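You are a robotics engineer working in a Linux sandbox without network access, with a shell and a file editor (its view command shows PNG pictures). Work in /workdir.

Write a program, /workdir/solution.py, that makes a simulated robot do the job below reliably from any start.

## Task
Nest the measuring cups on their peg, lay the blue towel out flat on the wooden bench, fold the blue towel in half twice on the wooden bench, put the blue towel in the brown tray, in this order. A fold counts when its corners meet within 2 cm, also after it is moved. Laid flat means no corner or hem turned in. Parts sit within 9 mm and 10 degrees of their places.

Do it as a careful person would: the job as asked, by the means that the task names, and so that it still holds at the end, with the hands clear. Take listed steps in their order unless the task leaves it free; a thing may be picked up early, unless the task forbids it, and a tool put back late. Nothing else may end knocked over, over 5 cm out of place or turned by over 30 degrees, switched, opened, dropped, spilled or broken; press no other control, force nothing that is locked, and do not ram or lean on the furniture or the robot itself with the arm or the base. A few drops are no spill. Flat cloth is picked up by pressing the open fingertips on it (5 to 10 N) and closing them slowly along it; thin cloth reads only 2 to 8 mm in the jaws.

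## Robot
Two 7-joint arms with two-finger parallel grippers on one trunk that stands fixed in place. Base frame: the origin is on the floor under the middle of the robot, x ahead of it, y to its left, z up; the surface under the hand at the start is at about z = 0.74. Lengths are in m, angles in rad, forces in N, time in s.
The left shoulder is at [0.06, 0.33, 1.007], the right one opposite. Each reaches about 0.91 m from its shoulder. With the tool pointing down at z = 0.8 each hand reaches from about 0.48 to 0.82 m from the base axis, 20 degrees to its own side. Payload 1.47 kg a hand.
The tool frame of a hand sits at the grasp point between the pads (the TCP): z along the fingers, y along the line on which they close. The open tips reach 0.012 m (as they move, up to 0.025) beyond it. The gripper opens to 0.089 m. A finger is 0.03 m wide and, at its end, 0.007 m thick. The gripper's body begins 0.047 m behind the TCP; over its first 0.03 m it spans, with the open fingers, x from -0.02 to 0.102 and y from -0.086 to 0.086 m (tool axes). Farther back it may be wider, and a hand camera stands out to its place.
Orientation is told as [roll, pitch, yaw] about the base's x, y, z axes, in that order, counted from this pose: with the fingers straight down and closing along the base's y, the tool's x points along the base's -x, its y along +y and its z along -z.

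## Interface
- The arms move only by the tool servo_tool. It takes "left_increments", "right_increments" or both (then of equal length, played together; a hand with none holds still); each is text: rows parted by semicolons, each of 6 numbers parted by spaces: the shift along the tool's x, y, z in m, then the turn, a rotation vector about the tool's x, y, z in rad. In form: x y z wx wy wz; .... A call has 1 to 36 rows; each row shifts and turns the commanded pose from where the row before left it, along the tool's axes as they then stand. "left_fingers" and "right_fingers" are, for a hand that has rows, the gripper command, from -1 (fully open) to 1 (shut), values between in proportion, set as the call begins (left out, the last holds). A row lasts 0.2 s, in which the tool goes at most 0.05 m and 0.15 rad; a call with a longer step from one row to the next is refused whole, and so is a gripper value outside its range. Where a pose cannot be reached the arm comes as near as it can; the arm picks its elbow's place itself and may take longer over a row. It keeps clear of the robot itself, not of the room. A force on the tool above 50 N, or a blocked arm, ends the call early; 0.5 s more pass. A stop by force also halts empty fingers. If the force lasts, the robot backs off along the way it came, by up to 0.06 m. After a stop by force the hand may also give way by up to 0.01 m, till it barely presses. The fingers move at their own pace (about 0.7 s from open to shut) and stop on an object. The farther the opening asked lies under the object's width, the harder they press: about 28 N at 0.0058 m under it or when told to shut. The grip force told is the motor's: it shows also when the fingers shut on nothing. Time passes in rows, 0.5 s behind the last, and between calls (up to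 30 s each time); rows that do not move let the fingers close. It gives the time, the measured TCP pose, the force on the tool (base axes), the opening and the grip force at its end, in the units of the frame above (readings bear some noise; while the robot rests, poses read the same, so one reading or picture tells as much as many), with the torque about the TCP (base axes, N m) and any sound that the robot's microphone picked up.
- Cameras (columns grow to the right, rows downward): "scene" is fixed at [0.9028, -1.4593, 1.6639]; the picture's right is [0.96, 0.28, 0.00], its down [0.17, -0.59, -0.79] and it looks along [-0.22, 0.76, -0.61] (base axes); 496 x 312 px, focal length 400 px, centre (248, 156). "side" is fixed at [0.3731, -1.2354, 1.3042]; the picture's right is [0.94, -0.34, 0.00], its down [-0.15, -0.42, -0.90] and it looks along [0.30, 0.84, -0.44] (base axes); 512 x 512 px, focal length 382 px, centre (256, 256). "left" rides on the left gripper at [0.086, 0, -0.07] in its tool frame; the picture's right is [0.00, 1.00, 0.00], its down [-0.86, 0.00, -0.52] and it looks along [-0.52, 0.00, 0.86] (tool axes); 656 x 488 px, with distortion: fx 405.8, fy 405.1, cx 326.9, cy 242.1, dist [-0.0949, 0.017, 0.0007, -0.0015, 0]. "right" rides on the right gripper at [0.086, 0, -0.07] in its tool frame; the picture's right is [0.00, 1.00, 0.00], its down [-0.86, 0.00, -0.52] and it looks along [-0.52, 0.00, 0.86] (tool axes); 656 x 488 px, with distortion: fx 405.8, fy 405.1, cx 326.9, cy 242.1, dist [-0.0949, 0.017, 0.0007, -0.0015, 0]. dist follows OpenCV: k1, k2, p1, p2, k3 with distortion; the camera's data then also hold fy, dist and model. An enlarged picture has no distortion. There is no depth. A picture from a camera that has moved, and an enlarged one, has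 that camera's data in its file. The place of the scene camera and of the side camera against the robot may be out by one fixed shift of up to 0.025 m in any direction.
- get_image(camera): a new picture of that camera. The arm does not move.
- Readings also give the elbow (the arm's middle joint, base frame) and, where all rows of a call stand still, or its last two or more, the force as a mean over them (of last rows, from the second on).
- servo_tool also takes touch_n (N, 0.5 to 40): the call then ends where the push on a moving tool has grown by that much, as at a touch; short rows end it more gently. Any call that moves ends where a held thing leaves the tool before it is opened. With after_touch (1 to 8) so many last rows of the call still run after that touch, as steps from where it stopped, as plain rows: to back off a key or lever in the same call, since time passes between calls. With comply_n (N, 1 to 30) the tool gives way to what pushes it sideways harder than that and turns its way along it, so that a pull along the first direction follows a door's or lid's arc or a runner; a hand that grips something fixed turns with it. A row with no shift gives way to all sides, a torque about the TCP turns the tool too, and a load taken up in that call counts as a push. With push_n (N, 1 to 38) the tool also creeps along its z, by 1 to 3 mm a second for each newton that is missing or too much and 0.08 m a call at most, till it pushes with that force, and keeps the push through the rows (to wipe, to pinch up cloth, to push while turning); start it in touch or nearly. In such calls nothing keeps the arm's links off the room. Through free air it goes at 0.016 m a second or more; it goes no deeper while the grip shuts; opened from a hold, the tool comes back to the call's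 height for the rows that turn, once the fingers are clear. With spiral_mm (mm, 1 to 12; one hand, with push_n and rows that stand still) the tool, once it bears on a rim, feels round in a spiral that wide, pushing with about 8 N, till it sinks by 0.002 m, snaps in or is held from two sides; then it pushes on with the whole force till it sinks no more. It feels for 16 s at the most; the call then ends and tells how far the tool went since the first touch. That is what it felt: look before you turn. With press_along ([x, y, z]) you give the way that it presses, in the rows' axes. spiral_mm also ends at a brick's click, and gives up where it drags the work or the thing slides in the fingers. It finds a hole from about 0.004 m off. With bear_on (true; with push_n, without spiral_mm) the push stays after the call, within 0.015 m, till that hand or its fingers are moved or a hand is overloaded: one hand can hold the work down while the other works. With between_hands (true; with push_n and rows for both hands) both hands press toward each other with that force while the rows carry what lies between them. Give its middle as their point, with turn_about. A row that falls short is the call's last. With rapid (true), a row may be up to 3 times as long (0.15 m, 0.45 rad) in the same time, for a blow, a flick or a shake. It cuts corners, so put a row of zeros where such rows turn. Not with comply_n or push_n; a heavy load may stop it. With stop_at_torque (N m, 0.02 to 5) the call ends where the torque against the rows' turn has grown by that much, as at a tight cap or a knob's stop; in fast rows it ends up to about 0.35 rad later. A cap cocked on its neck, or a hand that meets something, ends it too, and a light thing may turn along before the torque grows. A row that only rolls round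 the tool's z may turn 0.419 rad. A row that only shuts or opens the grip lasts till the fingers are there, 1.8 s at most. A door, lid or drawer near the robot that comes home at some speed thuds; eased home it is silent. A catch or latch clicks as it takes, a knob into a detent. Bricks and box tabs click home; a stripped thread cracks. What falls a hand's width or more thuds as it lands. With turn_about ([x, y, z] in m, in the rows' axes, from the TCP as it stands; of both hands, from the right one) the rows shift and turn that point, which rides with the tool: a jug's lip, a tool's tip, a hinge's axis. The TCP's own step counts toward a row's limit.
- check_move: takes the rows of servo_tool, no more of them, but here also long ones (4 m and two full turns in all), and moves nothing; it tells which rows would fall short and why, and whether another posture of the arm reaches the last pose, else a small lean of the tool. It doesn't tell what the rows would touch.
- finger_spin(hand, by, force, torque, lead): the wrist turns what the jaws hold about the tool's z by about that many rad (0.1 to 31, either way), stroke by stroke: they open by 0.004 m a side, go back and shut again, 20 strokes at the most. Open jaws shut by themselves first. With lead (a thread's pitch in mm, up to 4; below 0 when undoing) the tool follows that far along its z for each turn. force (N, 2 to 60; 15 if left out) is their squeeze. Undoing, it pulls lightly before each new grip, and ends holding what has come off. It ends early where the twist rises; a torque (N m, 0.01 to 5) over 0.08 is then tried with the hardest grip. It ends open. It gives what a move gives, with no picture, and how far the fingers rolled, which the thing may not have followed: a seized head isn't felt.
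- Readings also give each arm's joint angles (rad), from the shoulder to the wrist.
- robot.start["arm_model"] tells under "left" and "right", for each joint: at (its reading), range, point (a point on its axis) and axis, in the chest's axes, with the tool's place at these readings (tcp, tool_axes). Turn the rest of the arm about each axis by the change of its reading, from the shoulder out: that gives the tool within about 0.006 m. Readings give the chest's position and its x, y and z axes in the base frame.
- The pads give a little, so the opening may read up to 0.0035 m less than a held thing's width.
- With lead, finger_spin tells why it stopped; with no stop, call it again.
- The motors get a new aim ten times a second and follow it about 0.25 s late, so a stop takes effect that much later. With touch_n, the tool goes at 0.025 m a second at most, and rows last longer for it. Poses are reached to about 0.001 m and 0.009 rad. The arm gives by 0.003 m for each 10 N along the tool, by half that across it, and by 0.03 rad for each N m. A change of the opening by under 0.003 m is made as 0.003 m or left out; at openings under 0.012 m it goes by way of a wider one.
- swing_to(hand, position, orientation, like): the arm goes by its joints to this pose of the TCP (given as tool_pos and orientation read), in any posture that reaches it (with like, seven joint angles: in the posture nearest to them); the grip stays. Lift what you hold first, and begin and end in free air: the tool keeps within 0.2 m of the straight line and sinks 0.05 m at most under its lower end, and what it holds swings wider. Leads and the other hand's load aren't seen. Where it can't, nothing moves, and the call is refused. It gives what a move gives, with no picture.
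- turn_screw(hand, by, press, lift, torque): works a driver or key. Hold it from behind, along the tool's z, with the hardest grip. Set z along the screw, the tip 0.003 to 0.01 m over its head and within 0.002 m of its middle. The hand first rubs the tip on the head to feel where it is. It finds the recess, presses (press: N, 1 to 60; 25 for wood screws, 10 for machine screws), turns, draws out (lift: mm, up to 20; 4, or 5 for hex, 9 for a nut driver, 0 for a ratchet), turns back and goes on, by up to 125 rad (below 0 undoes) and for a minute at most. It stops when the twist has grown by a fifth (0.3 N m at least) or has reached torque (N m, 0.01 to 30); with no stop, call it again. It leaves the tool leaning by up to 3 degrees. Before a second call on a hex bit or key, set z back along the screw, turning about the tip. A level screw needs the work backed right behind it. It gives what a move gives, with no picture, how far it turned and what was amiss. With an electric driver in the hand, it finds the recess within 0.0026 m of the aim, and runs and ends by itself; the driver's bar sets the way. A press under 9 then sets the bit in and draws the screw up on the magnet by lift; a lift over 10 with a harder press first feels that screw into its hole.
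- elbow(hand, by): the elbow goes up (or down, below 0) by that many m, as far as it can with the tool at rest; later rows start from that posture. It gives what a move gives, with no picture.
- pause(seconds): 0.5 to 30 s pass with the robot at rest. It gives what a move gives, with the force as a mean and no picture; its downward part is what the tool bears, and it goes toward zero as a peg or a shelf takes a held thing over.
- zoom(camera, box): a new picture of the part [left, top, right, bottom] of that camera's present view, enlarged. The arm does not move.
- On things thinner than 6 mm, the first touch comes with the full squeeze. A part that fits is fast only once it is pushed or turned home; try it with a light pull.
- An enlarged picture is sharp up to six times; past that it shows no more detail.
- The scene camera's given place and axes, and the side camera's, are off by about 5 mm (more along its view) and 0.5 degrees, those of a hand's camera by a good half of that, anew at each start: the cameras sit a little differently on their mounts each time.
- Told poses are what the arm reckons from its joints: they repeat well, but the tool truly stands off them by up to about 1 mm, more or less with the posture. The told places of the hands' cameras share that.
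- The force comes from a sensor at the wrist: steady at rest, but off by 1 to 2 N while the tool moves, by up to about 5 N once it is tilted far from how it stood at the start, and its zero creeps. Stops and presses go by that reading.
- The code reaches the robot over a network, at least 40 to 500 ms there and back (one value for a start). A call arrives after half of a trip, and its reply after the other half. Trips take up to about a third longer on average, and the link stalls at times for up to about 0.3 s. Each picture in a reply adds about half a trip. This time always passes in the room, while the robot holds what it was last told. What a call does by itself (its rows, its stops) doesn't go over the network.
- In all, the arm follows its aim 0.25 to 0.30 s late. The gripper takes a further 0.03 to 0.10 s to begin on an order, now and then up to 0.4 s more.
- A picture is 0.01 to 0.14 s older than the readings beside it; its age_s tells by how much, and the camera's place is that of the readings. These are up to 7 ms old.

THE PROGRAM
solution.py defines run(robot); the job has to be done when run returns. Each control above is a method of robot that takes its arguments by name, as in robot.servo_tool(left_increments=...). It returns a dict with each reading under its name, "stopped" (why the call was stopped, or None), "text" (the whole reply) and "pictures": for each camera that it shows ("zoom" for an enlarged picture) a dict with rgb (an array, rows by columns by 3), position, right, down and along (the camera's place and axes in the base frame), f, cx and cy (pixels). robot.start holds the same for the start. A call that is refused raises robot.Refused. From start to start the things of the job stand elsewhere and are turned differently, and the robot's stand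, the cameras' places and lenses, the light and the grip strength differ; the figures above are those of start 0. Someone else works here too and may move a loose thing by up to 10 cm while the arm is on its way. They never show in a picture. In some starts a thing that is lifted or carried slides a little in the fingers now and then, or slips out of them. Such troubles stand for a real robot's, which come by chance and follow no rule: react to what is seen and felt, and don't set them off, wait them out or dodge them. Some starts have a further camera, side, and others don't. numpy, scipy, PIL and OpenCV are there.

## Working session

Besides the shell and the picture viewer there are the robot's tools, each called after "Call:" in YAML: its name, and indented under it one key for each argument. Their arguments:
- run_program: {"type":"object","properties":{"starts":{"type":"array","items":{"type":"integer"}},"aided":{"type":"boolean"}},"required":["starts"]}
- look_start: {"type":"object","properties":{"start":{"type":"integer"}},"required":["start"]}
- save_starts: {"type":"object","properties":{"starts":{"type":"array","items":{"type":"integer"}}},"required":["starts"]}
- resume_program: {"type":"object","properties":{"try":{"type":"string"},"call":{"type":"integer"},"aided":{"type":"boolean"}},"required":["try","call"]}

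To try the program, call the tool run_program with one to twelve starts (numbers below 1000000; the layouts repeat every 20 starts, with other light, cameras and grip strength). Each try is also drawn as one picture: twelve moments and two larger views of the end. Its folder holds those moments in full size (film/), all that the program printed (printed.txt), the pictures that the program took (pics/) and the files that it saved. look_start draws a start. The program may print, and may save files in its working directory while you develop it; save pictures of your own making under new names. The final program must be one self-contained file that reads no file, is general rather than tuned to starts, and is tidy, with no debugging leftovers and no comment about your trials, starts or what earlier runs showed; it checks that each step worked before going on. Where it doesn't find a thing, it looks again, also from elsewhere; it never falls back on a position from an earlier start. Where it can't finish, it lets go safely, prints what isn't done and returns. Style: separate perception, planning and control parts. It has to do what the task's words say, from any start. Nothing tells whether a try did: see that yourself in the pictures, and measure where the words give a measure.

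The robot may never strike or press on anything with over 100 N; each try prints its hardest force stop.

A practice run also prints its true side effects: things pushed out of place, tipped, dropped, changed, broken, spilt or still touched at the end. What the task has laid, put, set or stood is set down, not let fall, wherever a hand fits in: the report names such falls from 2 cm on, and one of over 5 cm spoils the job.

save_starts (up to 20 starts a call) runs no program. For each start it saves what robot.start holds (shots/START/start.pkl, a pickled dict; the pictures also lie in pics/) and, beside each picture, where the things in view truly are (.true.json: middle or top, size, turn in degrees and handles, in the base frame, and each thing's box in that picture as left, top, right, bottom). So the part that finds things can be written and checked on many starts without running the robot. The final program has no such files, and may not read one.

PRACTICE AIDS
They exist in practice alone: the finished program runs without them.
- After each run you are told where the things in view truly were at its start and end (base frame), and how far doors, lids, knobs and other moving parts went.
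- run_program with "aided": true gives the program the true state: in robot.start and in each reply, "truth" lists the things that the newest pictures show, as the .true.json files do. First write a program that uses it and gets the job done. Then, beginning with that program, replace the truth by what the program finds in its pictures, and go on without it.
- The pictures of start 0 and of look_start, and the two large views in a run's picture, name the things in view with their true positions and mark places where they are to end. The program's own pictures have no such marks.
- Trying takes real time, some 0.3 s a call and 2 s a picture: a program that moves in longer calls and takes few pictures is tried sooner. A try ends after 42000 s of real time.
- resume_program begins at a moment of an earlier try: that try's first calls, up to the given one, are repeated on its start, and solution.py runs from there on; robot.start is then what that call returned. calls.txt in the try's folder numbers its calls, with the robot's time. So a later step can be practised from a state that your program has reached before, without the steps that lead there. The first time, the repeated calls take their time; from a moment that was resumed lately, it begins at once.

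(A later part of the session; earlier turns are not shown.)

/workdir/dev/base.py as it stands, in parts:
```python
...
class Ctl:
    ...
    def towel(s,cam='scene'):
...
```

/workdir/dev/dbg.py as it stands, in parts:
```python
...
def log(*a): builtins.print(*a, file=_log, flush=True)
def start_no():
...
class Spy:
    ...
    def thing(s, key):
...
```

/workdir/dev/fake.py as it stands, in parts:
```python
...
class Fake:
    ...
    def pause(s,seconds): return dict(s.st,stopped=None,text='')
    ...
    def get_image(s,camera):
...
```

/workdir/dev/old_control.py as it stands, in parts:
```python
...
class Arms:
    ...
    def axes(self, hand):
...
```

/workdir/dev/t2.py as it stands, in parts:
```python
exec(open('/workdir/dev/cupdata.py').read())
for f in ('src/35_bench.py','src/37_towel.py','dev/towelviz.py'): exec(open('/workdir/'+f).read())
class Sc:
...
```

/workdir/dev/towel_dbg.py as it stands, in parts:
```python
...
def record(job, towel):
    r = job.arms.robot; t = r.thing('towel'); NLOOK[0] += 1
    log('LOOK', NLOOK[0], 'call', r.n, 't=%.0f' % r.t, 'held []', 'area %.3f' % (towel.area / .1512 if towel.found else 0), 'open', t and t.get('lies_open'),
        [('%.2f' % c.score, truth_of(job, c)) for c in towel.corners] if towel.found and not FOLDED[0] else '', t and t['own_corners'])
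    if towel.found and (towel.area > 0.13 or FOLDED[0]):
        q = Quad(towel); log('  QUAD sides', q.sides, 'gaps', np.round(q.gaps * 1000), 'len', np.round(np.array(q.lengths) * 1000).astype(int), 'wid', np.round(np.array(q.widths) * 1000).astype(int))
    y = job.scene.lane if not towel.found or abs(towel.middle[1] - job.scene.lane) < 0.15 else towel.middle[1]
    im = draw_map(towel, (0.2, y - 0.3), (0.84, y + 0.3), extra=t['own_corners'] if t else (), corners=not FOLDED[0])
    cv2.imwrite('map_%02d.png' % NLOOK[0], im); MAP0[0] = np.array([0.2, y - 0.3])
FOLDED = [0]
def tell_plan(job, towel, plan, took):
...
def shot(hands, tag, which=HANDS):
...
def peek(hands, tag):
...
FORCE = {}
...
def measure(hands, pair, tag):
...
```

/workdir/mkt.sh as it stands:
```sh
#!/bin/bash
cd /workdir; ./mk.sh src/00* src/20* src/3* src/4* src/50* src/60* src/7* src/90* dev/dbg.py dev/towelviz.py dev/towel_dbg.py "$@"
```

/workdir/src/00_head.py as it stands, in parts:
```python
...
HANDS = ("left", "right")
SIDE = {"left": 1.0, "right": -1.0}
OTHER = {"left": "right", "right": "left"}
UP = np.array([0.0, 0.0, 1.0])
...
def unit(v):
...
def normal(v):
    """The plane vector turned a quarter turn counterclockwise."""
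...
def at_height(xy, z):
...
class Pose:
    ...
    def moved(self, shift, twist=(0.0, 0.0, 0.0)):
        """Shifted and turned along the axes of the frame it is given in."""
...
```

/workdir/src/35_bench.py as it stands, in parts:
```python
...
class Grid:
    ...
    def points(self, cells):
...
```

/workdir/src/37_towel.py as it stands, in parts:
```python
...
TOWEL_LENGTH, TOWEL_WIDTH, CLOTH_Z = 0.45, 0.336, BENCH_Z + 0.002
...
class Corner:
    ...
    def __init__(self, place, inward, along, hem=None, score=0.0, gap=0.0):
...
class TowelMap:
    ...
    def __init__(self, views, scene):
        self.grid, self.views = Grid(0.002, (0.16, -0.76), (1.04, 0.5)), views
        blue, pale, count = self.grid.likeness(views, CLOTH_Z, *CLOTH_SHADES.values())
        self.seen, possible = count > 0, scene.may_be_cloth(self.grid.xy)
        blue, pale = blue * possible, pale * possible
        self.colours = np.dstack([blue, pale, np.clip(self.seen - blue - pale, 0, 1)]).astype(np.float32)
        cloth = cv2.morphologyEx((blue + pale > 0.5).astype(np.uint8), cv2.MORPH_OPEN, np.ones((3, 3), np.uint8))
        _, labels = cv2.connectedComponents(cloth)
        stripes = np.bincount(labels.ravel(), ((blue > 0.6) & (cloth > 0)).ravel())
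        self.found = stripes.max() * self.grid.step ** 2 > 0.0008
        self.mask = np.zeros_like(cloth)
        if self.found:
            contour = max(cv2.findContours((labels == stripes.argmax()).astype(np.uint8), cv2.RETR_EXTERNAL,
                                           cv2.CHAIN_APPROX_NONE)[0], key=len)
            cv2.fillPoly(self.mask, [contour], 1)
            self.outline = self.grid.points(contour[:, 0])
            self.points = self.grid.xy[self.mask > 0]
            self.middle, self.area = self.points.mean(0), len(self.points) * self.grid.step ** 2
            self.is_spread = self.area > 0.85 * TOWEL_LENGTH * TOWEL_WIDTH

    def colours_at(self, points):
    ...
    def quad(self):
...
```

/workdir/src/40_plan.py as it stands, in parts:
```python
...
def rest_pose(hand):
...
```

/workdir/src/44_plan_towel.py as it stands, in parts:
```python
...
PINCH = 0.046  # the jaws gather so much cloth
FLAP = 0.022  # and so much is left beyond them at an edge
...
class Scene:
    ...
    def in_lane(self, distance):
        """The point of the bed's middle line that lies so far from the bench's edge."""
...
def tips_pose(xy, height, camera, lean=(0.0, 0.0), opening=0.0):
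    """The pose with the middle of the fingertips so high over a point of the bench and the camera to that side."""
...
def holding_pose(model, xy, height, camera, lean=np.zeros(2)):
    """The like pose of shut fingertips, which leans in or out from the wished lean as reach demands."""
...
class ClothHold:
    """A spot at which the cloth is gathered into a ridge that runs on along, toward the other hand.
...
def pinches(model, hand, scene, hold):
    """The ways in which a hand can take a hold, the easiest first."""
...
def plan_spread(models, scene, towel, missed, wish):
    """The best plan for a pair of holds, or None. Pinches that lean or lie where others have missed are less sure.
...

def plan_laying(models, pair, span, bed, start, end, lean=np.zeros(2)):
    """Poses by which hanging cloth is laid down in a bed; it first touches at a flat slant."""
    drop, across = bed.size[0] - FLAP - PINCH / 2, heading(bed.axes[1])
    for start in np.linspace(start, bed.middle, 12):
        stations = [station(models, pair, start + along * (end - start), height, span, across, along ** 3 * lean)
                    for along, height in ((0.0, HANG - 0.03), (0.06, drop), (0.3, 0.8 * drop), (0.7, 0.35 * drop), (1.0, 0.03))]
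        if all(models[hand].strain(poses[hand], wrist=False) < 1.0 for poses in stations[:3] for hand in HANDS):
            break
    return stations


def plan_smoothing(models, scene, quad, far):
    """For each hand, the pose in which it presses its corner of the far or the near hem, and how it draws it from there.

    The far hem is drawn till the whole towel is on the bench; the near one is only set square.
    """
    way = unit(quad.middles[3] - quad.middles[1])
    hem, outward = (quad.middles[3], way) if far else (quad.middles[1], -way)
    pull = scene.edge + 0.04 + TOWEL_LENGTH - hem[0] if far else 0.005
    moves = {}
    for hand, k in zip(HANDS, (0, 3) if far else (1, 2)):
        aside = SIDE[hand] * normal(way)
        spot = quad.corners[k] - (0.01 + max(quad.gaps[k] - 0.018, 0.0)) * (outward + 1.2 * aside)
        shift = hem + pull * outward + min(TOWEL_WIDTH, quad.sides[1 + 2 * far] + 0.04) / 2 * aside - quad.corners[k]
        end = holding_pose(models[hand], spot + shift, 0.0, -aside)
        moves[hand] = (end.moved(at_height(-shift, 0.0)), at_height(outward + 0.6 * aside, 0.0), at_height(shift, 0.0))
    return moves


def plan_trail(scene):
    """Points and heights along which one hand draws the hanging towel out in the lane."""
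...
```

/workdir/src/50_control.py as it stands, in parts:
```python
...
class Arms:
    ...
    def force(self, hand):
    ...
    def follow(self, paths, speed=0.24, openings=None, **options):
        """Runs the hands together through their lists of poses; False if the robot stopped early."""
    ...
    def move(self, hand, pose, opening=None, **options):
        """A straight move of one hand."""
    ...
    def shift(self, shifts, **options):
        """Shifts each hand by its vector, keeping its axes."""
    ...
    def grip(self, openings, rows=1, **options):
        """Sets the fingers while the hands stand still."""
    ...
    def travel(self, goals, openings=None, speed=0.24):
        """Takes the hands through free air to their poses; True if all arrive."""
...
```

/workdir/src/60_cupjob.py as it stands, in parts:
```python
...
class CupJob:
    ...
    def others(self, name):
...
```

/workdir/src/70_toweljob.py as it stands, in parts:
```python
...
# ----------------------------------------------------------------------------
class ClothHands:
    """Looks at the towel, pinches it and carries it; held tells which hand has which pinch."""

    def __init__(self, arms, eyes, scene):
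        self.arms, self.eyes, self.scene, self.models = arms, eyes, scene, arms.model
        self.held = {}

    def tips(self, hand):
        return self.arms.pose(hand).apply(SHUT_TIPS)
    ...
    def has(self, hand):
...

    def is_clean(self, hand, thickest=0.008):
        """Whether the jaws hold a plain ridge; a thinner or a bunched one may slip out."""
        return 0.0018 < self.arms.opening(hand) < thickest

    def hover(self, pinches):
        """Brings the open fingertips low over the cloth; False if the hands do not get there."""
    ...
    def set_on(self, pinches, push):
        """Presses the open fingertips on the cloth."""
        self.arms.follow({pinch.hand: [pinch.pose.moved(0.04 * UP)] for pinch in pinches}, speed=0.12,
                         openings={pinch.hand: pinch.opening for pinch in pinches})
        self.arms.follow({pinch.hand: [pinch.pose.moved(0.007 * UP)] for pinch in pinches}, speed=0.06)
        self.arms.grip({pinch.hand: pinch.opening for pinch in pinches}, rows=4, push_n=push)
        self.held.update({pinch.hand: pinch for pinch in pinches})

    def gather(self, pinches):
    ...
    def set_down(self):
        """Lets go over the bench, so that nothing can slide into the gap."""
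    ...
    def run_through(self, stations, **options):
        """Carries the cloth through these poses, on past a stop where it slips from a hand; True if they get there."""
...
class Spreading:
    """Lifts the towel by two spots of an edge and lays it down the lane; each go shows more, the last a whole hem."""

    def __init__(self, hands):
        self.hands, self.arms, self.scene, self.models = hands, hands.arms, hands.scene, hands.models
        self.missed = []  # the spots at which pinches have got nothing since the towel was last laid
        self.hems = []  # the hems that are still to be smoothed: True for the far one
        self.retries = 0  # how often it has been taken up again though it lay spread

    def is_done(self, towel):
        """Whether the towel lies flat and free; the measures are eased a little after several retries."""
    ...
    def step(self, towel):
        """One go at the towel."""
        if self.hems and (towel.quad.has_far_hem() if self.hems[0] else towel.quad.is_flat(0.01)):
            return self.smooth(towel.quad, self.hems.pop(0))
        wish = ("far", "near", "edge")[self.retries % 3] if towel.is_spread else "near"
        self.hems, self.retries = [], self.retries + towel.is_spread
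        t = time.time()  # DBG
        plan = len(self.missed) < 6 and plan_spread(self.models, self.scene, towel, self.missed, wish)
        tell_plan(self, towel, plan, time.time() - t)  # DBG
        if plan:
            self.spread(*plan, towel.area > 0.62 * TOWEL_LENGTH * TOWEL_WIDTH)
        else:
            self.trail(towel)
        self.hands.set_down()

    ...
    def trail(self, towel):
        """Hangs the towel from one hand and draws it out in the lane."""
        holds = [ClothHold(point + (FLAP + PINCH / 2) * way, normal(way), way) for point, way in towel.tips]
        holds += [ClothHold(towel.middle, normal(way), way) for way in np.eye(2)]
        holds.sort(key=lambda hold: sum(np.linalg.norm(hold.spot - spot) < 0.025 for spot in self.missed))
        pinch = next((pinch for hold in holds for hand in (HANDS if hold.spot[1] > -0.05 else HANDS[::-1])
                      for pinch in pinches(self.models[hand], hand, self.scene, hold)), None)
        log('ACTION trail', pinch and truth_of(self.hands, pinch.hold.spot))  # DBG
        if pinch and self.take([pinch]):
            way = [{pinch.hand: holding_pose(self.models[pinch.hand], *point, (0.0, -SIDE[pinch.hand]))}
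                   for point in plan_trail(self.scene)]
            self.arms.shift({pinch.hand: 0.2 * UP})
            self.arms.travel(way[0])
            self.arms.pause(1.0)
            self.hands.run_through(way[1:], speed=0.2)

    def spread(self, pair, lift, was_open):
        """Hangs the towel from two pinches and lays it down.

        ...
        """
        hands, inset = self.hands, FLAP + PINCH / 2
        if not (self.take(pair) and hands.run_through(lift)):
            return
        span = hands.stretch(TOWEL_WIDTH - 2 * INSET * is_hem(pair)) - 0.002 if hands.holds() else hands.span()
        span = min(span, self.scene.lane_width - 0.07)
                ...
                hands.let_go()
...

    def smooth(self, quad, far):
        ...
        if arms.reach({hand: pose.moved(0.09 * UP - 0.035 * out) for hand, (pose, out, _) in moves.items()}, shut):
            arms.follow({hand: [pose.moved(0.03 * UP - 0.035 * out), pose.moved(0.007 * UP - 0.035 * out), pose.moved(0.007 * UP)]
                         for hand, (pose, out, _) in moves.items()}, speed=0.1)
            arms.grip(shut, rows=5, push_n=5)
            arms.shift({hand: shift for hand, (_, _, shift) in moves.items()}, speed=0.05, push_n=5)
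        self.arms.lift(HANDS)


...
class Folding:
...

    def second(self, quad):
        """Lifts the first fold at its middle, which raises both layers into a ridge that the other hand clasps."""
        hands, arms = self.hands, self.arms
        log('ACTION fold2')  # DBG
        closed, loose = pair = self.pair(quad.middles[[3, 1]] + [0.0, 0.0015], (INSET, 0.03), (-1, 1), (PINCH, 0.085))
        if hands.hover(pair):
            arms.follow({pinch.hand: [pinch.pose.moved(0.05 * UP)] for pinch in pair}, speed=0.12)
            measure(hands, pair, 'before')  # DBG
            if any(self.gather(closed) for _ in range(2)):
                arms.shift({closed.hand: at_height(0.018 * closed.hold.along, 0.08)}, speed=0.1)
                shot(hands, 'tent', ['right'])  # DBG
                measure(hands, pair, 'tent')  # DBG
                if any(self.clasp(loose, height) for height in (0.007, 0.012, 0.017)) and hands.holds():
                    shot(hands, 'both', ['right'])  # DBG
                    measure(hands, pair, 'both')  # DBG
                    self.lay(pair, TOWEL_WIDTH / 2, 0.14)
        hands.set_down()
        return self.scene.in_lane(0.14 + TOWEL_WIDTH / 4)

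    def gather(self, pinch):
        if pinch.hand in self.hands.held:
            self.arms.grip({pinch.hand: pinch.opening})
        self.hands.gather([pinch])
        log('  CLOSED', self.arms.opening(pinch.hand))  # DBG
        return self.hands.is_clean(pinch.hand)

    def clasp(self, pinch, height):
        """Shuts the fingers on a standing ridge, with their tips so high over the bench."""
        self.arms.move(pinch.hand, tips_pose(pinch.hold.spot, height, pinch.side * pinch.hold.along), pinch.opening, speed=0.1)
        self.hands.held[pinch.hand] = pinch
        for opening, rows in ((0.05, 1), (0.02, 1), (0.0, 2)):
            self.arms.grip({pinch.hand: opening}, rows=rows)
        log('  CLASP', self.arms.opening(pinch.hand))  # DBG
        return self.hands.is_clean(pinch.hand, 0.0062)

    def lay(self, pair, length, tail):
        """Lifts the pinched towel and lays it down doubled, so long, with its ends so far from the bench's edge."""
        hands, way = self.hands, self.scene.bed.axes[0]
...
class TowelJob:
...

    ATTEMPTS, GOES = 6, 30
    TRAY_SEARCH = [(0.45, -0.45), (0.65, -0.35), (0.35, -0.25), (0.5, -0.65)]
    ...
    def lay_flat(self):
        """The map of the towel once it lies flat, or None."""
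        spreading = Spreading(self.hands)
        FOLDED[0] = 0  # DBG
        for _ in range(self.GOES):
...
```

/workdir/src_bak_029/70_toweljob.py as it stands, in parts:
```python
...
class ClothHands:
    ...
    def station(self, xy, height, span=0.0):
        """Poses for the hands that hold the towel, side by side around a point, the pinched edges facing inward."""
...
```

```bash
cd /workdir && python3 - <<'EOF'
import re
p='src/70_toweljob.py'; s=open(p).read()

s=s.replace('''        self.arms.grip({pinch.hand: pinch.opening for pinch in pinches}, rows=4, push_n=push)
        self.held.update({pinch.hand: pinch for pinch in pinches})
''','''        self.bear({pinch.hand: pinch.opening for pinch in pinches}, push)
        self.held.update({pinch.hand: pinch for pinch in pinches})

    def bear(self, openings, push):
        """Lets hands that stand just over the cloth sink till each bears on it."""
        for _ in range(4):
            self.arms.grip(openings, rows=4, push_n=push)
            if min(self.arms.force(hand)[2] for hand in openings) > 0.65 * push:
                break
''')

s=s.replace('''        self.retries = 0  # how often it has been taken up again though it lay spread
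''','''        self.retries = 0  # how often it has been taken up again though it lay spread
        self.shares = [1.0, 1.0] if folded else []  # how much of it has shown before each go
''')
s=s.replace('''    def __init__(self, hands):
        self.hands, self.arms, self.scene, self.models = hands, hands.arms, hands.scene, hands.models
        self.missed = []''','''    def __init__(self, hands, folded):
        self.hands, self.arms, self.scene, self.models = hands, hands.arms, hands.scene, hands.models
        self.missed = []''')

old=s[s.index('        wish = ("far", "near", "edge")'):s.index('    def spread(self, pair, lift, was_open):')]
new='''        self.hems, self.shares = [], self.shares + [towel.share]
        wish = ("far", "near", "edge")[self.retries % 3] if towel.is_spread else "near"
        t = time.time()  # DBG
        plan = len(self.missed) < 6 and plan_spread(self.models, self.scene, towel, self.missed, wish)
        tell_plan(self, towel, plan, time.time() - t)  # DBG
        pair, lift = plan or (plan_single(self.models, self.scene, towel, self.missed), None)
        if pair and self.take(pair):
            self.retries += towel.is_spread
            thin, *others = sorted(pair, key=lambda pinch: self.arms.opening(pinch.hand))
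            if not others or self.is_stuck() and self.arms.opening(thin.hand) < TWO_LAYERS < self.arms.opening(others[0].hand):
                self.trail(thin)
            else:
                self.spread(pair, lift, towel.share > 0.62)
        self.hands.set_down()

    def is_stuck(self):
        """Whether it has stayed doubled up through two goes; then a pinch on several layers would keep it so."""
        return len(self.shares) > 2 and self.shares[-1] < min(1.15 * self.shares[-3], 0.56)

    def take(self, pinches):
        """Pinches the cloth and notes where that fails."""
        taken = self.hands.pinch(pinches)
        self.missed = [] if taken else self.missed + [pinch.hold.spot for pinch in pinches if not self.hands.has(pinch.hand)]
        return taken

    def trail(self, pinch):
        """Hangs the towel from one hand and draws it out in the lane."""
        hand, other = pinch.hand, OTHER[pinch.hand]
        log('ACTION trail', hand)  # DBG
        if self.hands.held.pop(other, None):
            self.arms.grip({other: PINCH})
            self.arms.lift([other], 1.0)
            self.arms.travel({other: rest_pose(other)})
        way = [{hand: holding_pose(self.models[hand], *point, (0.0, -SIDE[hand]))} for point in plan_trail(self.scene)]
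        self.arms.shift({hand: 0.2 * UP})
        self.arms.travel(way[0])
        self.arms.pause(1.0)
        self.hands.run_through(way[1:], speed=0.2)
        self.shares = []

'''
s=s.replace(old,new)
s=s.replace('''            arms.follow({hand: [pose.moved(0.03 * UP - 0.035 * out), pose.moved(0.007 * UP - 0.035 * out), pose.moved(0.007 * UP)]
                         for hand, (pose, out, _) in moves.items()}, speed=0.1)
            arms.grip(shut, rows=5, push_n=5)
''','''            arms.follow({hand: [pose.moved(0.03 * UP - 0.035 * out), pose.moved(0.007 * UP - 0.035 * out), pose.moved(0.007 * UP)]
                         for hand, (pose, out, _) in moves.items()}, speed=0.1)
            self.hands.bear(shut, 5)
''')
s=s.replace('''    def is_clean(self, hand, thickest=0.008):
        """Whether the jaws hold a plain ridge; a thinner or a bunched one may slip out."""
        return 0.0018 < self.arms.opening(hand) < thickest
''','''    def is_clean(self, hand, thinnest=0.0018, thickest=0.008):
        """Whether the jaws hold a plain ridge; a thinner or a bunched one may slip out."""
        return thinnest < self.arms.opening(hand) < thickest
''')
old=s[s.index('    def second(self, quad):'):s.index('    def lay(self, pair, length, tail):')]
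new='''    def second(self, quad):
        """Lifts the first fold at its middle, which raises both layers into a ridge that the other hand clasps."""
        hands, arms = self.hands, self.arms
        log('ACTION fold2')  # DBG
        closed, loose = pair = self.pair(quad.middles[[3, 1]] + [0.0, 0.0015], (0.013, 0.03), (-1, 1), (PINCH, 0.085))
        if hands.hover(pair):
            arms.follow({pinch.hand: [pinch.pose.moved(0.05 * UP)] for pinch in pair}, speed=0.12)
            measure(hands, pair, 'before')  # DBG
            if any(self.gather(closed) for _ in range(3)):
                arms.shift({closed.hand: at_height(0.018 * closed.hold.along, 0.08)}, speed=0.1)
                shot(hands, 'tent', ['right'])  # DBG
                measure(hands, pair, 'tent')  # DBG
                if any(self.clasp(loose, height) for height in (0.007, 0.012, 0.017)) and hands.holds():
                    shot(hands, 'both', ['right'])  # DBG
                    measure(hands, pair, 'both')  # DBG
                    self.lay(pair, TOWEL_WIDTH / 2, 0.14)
        hands.set_down()
        return self.scene.in_lane(0.14 + TOWEL_WIDTH / 4)

    def gather(self, pinch):
        """Pinches both layers, after spreading what the last pinch has gathered."""
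        if pinch.hand in self.hands.held:
            self.arms.grip({pinch.hand: pinch.opening}, push_n=3)
        self.hands.gather([pinch])
        log('  CLOSED', self.arms.opening(pinch.hand))  # DBG
        return self.hands.is_clean(pinch.hand, TWO_LAYERS)

    def clasp(self, pinch, height):
        """Shuts the fingers on a standing ridge, with their tips so high over the bench."""
        self.arms.move(pinch.hand, tips_pose(pinch.hold.spot, height, pinch.side * pinch.hold.along), pinch.opening, speed=0.1)
        self.hands.held[pinch.hand] = pinch
        for opening, rows in ((0.05, 1), (0.02, 1), (0.0, 2)):
            self.arms.grip({pinch.hand: opening}, rows=rows)
        log('  CLASP', self.arms.opening(pinch.hand))  # DBG
        return self.hands.is_clean(pinch.hand, TWO_LAYERS, 0.0058)

'''
s=s.replace(old,new)
s=s.replace('''            self.arms.pause(1.0)
            peek(hands, 'hang')  # DBG
''','''            self.arms.pause(1.0)
            cycles(self, pair, span, drop, tail + drop)  # DBG
            peek(hands, 'hang')  # DBG
''')
s=s.replace("ATTEMPTS, GOES = 6, 30","ATTEMPTS, GOES = 6, 40")
s=s.replace("        spreading = Spreading(self.hands)\n","        spreading = Spreading(self.hands, folded=self.done > 0)\n")
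s=s.replace('''class ClothHands:''','''TWO_LAYERS = 0.0038  # the jaws stand wider than this on a ridge of two layers


class ClothHands:''')
open(p,'w').write(s)

p='src/44_plan_towel.py'; s=open(p).read()
s=s.replace('''def plan_laying(''','''def plan_single(models, scene, towel, missed):
    """A list with one pinch for either hand, at a tip of the towel or else at its middle; empty if there is none."""
    holds = [ClothHold(point + (FLAP + PINCH / 2) * way, normal(way), way) for point, way in towel.tips]
    holds += [ClothHold(towel.middle, normal(way), way) for way in np.eye(2)]
    holds.sort(key=lambda hold: sum(np.linalg.norm(hold.spot - spot) < 0.025 for spot in missed))
    return next(([pinch] for hold in holds for hand in (HANDS if hold.spot[1] > -0.05 else HANDS[::-1])
                 for pinch in pinches(models[hand], hand, scene, hold)), [])


def plan_laying(''')
s=s.replace('''        end = holding_pose(models[hand], spot + shift, 0.0, -aside)
''','''        end = holding_pose(models[hand], spot + shift, 0.0, way if narrow else -aside)
''')
s=s.replace('''    moves = {}
    for hand, k in zip(HANDS, (0, 3) if far else (1, 2)):
''','''    ends, moves = [0, 3] if far else [1, 2], {}
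    narrow = quad.sides[1 + 2 * far] - 1.2 * np.maximum(quad.gaps[ends] - 0.018, 0.0).sum() < 0.315
    for hand, k in zip(HANDS, ends):
''')
open(p,'w').write(s)

p='src/37_towel.py'; s=open(p).read()
s=s.replace('''            self.middle, self.area = self.points.mean(0), len(self.points) * self.grid.step ** 2
            self.is_spread = self.area > 0.85 * TOWEL_LENGTH * TOWEL_WIDTH
''','''            self.middle, self.share = self.points.mean(0), len(self.points) * self.grid.step ** 2 / (TOWEL_LENGTH * TOWEL_WIDTH)
            self.is_spread = self.share > 0.85
''')
open(p,'w').write(s)
p='dev/towel_dbg.py'; s=open(p).read()
s=s.replace("towel.area / .1512","towel.share").replace("towel.area > 0.13","towel.share > 0.85")
s+='''def cycles(*a): pass
'''
open(p,'w').write(s)
EOF
grep -n "\.area" src/* dev/towel*.py; grep -h "NO WAY" runs/041_start*/log.txt | cut -c1-150; grep -h -B3 "NO WAY" runs/041_start*/log.txt | grep QUAD | cut -c1-100
```

```text
  NO WAY {'left': array([0.517, 0.065, 0.857]), 'right': array([ 0.507, -0.149,  0.857])}
  NO WAY {'left': array([0.482, 0.054, 0.857]), 'right': array([ 0.485, -0.168,  0.857])}
  NO WAY {'left': array([0.496, 0.086, 0.857]), 'right': array([ 0.514, -0.135,  0.857])}
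  NO WAY {'left': array([0.512, 0.013, 0.857]), 'right': array([ 0.502, -0.214,  0.857])}
```

```bash
cd /workdir && python3 - <<'EOF'
p='src/70_toweljob.py'; s=open(p).read()
s=s.replace('''            thin, *others = sorted(pair, key=lambda pinch: self.arms.opening(pinch.hand))
            if not others or self.is_stuck() and self.arms.opening(thin.hand) < TWO_LAYERS < self.arms.opening(others[0].hand):
                self.trail(thin)
''','''            thickness = [self.arms.opening(pinch.hand) for pinch in pair]
            if not lift or self.is_stuck() and np.ptp(thickness) > 0.001:
                self.trail(pair[np.argmin(thickness)])
''')
s=s.replace("TWO_LAYERS = 0.0038","TWO_LAYERS = 0.0034")
s=s.replace('''        if not (self.take(pair) and hands.run_through(lift)):
            return
''','''        if not hands.run_through(lift):
            return
''')
s=s.replace("a pinch on several layers would keep it so","the thicker of two pinches would keep it so")
open(p,'w').write(s)
EOF
cat > dev/exp_cycles.py <<'EOF'
def cycles(fold, pair, span, drop, end):
    if drop > 0.18 or FOLDED[1:]: return
    FOLDED.append(1)
    hands, arms, scene, models = fold.hands, fold.arms, fold.scene, fold.models
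    r = arms.robot; way = scene.bed.axes[0]; sq = np.pi / 2; ang = scene.bed.angle; gap = scene.over_gap; lane = scene.in_lane
    def S(point, height, across=sq, lean=0.4, d=0.0): return station(models, pair, point, height, span + d, across, -lean * way)
    def truth(tag):
        r.get_image(camera='scene'); t = r.thing('towel')
        if t and t.get('own_corners'):
            K = np.array(t['own_corners']); o = hands.tips('right'); u = unit(hands.tips('left') - o)[:2]
            log('  X', tag, np.round(np.c_[(K[:, :2] - o[:2]) @ -normal(u), (K[:, :2] - o[:2]) @ u, K[:, 2] - 0.741] * 1000).astype(int).tolist(), arms.opening('left'), arms.opening('right'))
    def plain(h=(0.05, 0.04, 0.03), lean=(0.45, 0.4, 0.35), d=0.0):
        return [S(gap, drop + 0.04, sq, lean[0], d), S(gap, h[0], sq, lean[0], d), S(lane(0.05), h[1], sq, lean[1], d), S(lane(end - 0.03), h[2], sq + ang, lean[2], d), S(lane(end), min(h[2], 0.014 + 0.02 * (lean[2] > 0.5)), sq + ang, lean[2], d)]
    def oblique(a):
        return plain()[:2] + [S(gap + (span / 2 * abs(np.sin(a)) + 0.005) * way, 0.045, sq - a), S(lane(end - 0.09), 0.03, sq - a), S(lane(end - 0.02), 0.025, sq + ang, 0.35), S(lane(end), 0.014, sq + ang, 0.35)]
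    V = {'now': (plain(), 0.1), 'low': (plain((0.02, 0.018, 0.016)), 0.1), 'lean': (plain(lean=(0.8, 0.9, 0.9)), 0.1), 'leftfirst': (oblique(0.4), 0.1), 'rightfirst': (oblique(-0.4), 0.1),
         'fast': (plain(), 0.24), 'taut': (plain(d=0.006), 0.1), 'slack': (plain(d=-0.012), 0.1), 'high': (plain((0.11, 0.09, 0.05)), 0.1),
         'nogap': ([S(lane(0.08), drop + 0.04), S(lane(0.1), drop), S(lane(0.15), 0.8 * drop), S(lane(0.24), 0.35 * drop, sq + ang), S(lane(end + 0.02), 0.014, sq + ang, 0.35)], 0.1)}
    rng = np.random.default_rng(start_no()); home = plain()[0]
    for k in range(1 if type(r._r).__name__ == 'Fake' else 3):
        for name in (['now'] if k == 0 else []) + list(rng.permutation(list(V))):
            st, speed = V[name]
            truth('hang ' + name)
            if not (hands.holds() and hands.run_through(st, speed=speed)): return log('  X lost')
            truth('laid ' + name)
            if not (hands.holds() and hands.run_through([S(lane(end - 0.07), 0.11), S(lane(end - 0.16), drop + 0.04), home], speed=0.16)): return log('  X lost')
            arms.pause(0.8)
FORCE.update({64: 2, 65: 3, 66: 4, 67: 4})
EOF
./mkt.sh dev/exp_cycles.py && python3 dev/fake.py && grep -v '^#' tmp/fake_start1/log.txt | cut -c1-140 | tail -40
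```

```text
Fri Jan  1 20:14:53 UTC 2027
The job is done.
CUPS True
TRAY [ 0.449 -0.42 ] 0.049 None
SCENE edge 0.216 lane -0.028 [0.481 0.012] 0.0
ATTEMPT 0 lane -0.028 width 0.545 [0.481 0.012] 0.0
LOOK 1 call 16 t=17 held [] area 0.925 open None [('0.99', ''), ('0.99', '')] None
  QUAD sides [0.421 0.331 0.422 0.332] gaps [2. 2. 1. 3.] len [422 422 422 422 422 422 422 422 422 422] wid [332 333 331 334 333 333 331 330
ACTION hem -0.96 best -0.99 ['', ''] faces [-1, -1] lean [np.float64(0.0), np.float64(0.0)] took 0.3
  PINCH {'left': 0.0035, 'right': 0.0035} [0.0, 0.1]
  SPAN 0.296 of 0.296 [0. 0. 0.] [0. 0. 0.]
  COVER 1.00 True call 34
LOOK 2 call 40 t=48 held [] area 0.818 open None [] None
ACTION smooth far [array([121.,   0.]), array([121.,   0.])]
LOOK 3 call 50 t=66 held [] area 1.007 open None [('0.99', ''), ('0.75', '')] None
  QUAD sides [0.452 0.338 0.452 0.338] gaps [1. 3. 1. 3.] len [452 452 452 452 452 452 452 452 452 452] wid [340 336 338 334 334 338 334 336
ACTION smooth near [array([-5., -1.]), array([-5.,  1.])]
LOOK 4 call 60 t=80 held [] area 1.007 open None [('0.99', ''), ('0.75', '')] None
  QUAD sides [0.452 0.338 0.452 0.338] gaps [1. 3. 1. 3.] len [452 452 452 452 452 452 452 452 452 452] wid [340 336 338 334 334 338 334 336
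  CURLS [2, 3, 0, 2] call 66 
ACTION fold1
  PINCH {'left': 0.0035, 'right': 0.0035} [0.0, 0.1]
LOOK 5 call 89 t=124 held [] area 0.521 open None  None
  QUAD sides [0.232 0.338 0.232 0.338] gaps [1. 1. 1. 1.] len [232 232 232 232 232 232 232 232 232 232] wid [342 338 338 342 338 338 342 340
RESULT 1 -> 2 t=124 blue short [3, 3] tray 0.00
ACTION fold2
  CLOSED 0.0035
  SHOT 1 tent None None
  CLASP 0.0035
  SHOT 2 both None None
LOOK 6 call 175 t=262 held [] area 0.268 open None  None
  QUAD sides [0.174 0.232 0.174 0.232] gaps [3. 1. 1. 3.] len [176 174 174 176 174 174 176 174 174 176] wid [232 232 232 232 232 232 232 232
RESULT 2 -> 3 t=262 blue short [4] tray 0.00
TRAY [ 0.449 -0.42 ] 0.049 None
ACTION carry [ 0.52  -0.031] [1. 0.]
  SCOOP 0.0035
  SHOT 3 scooped None None
LOOK 7 call 197 t=295 held [] area 0.273 open None  None
  QUAD sides [0.234 0.177 0.232 0.178] gaps [3. 2. 2. 4.] len [234 234 232 234 232 232 231 232 234 232] wid [178 177 178 178 178 176 176 178
RESULT 3 -> 4 t=295 blue short [3] tray 1.00
END () t=298
```

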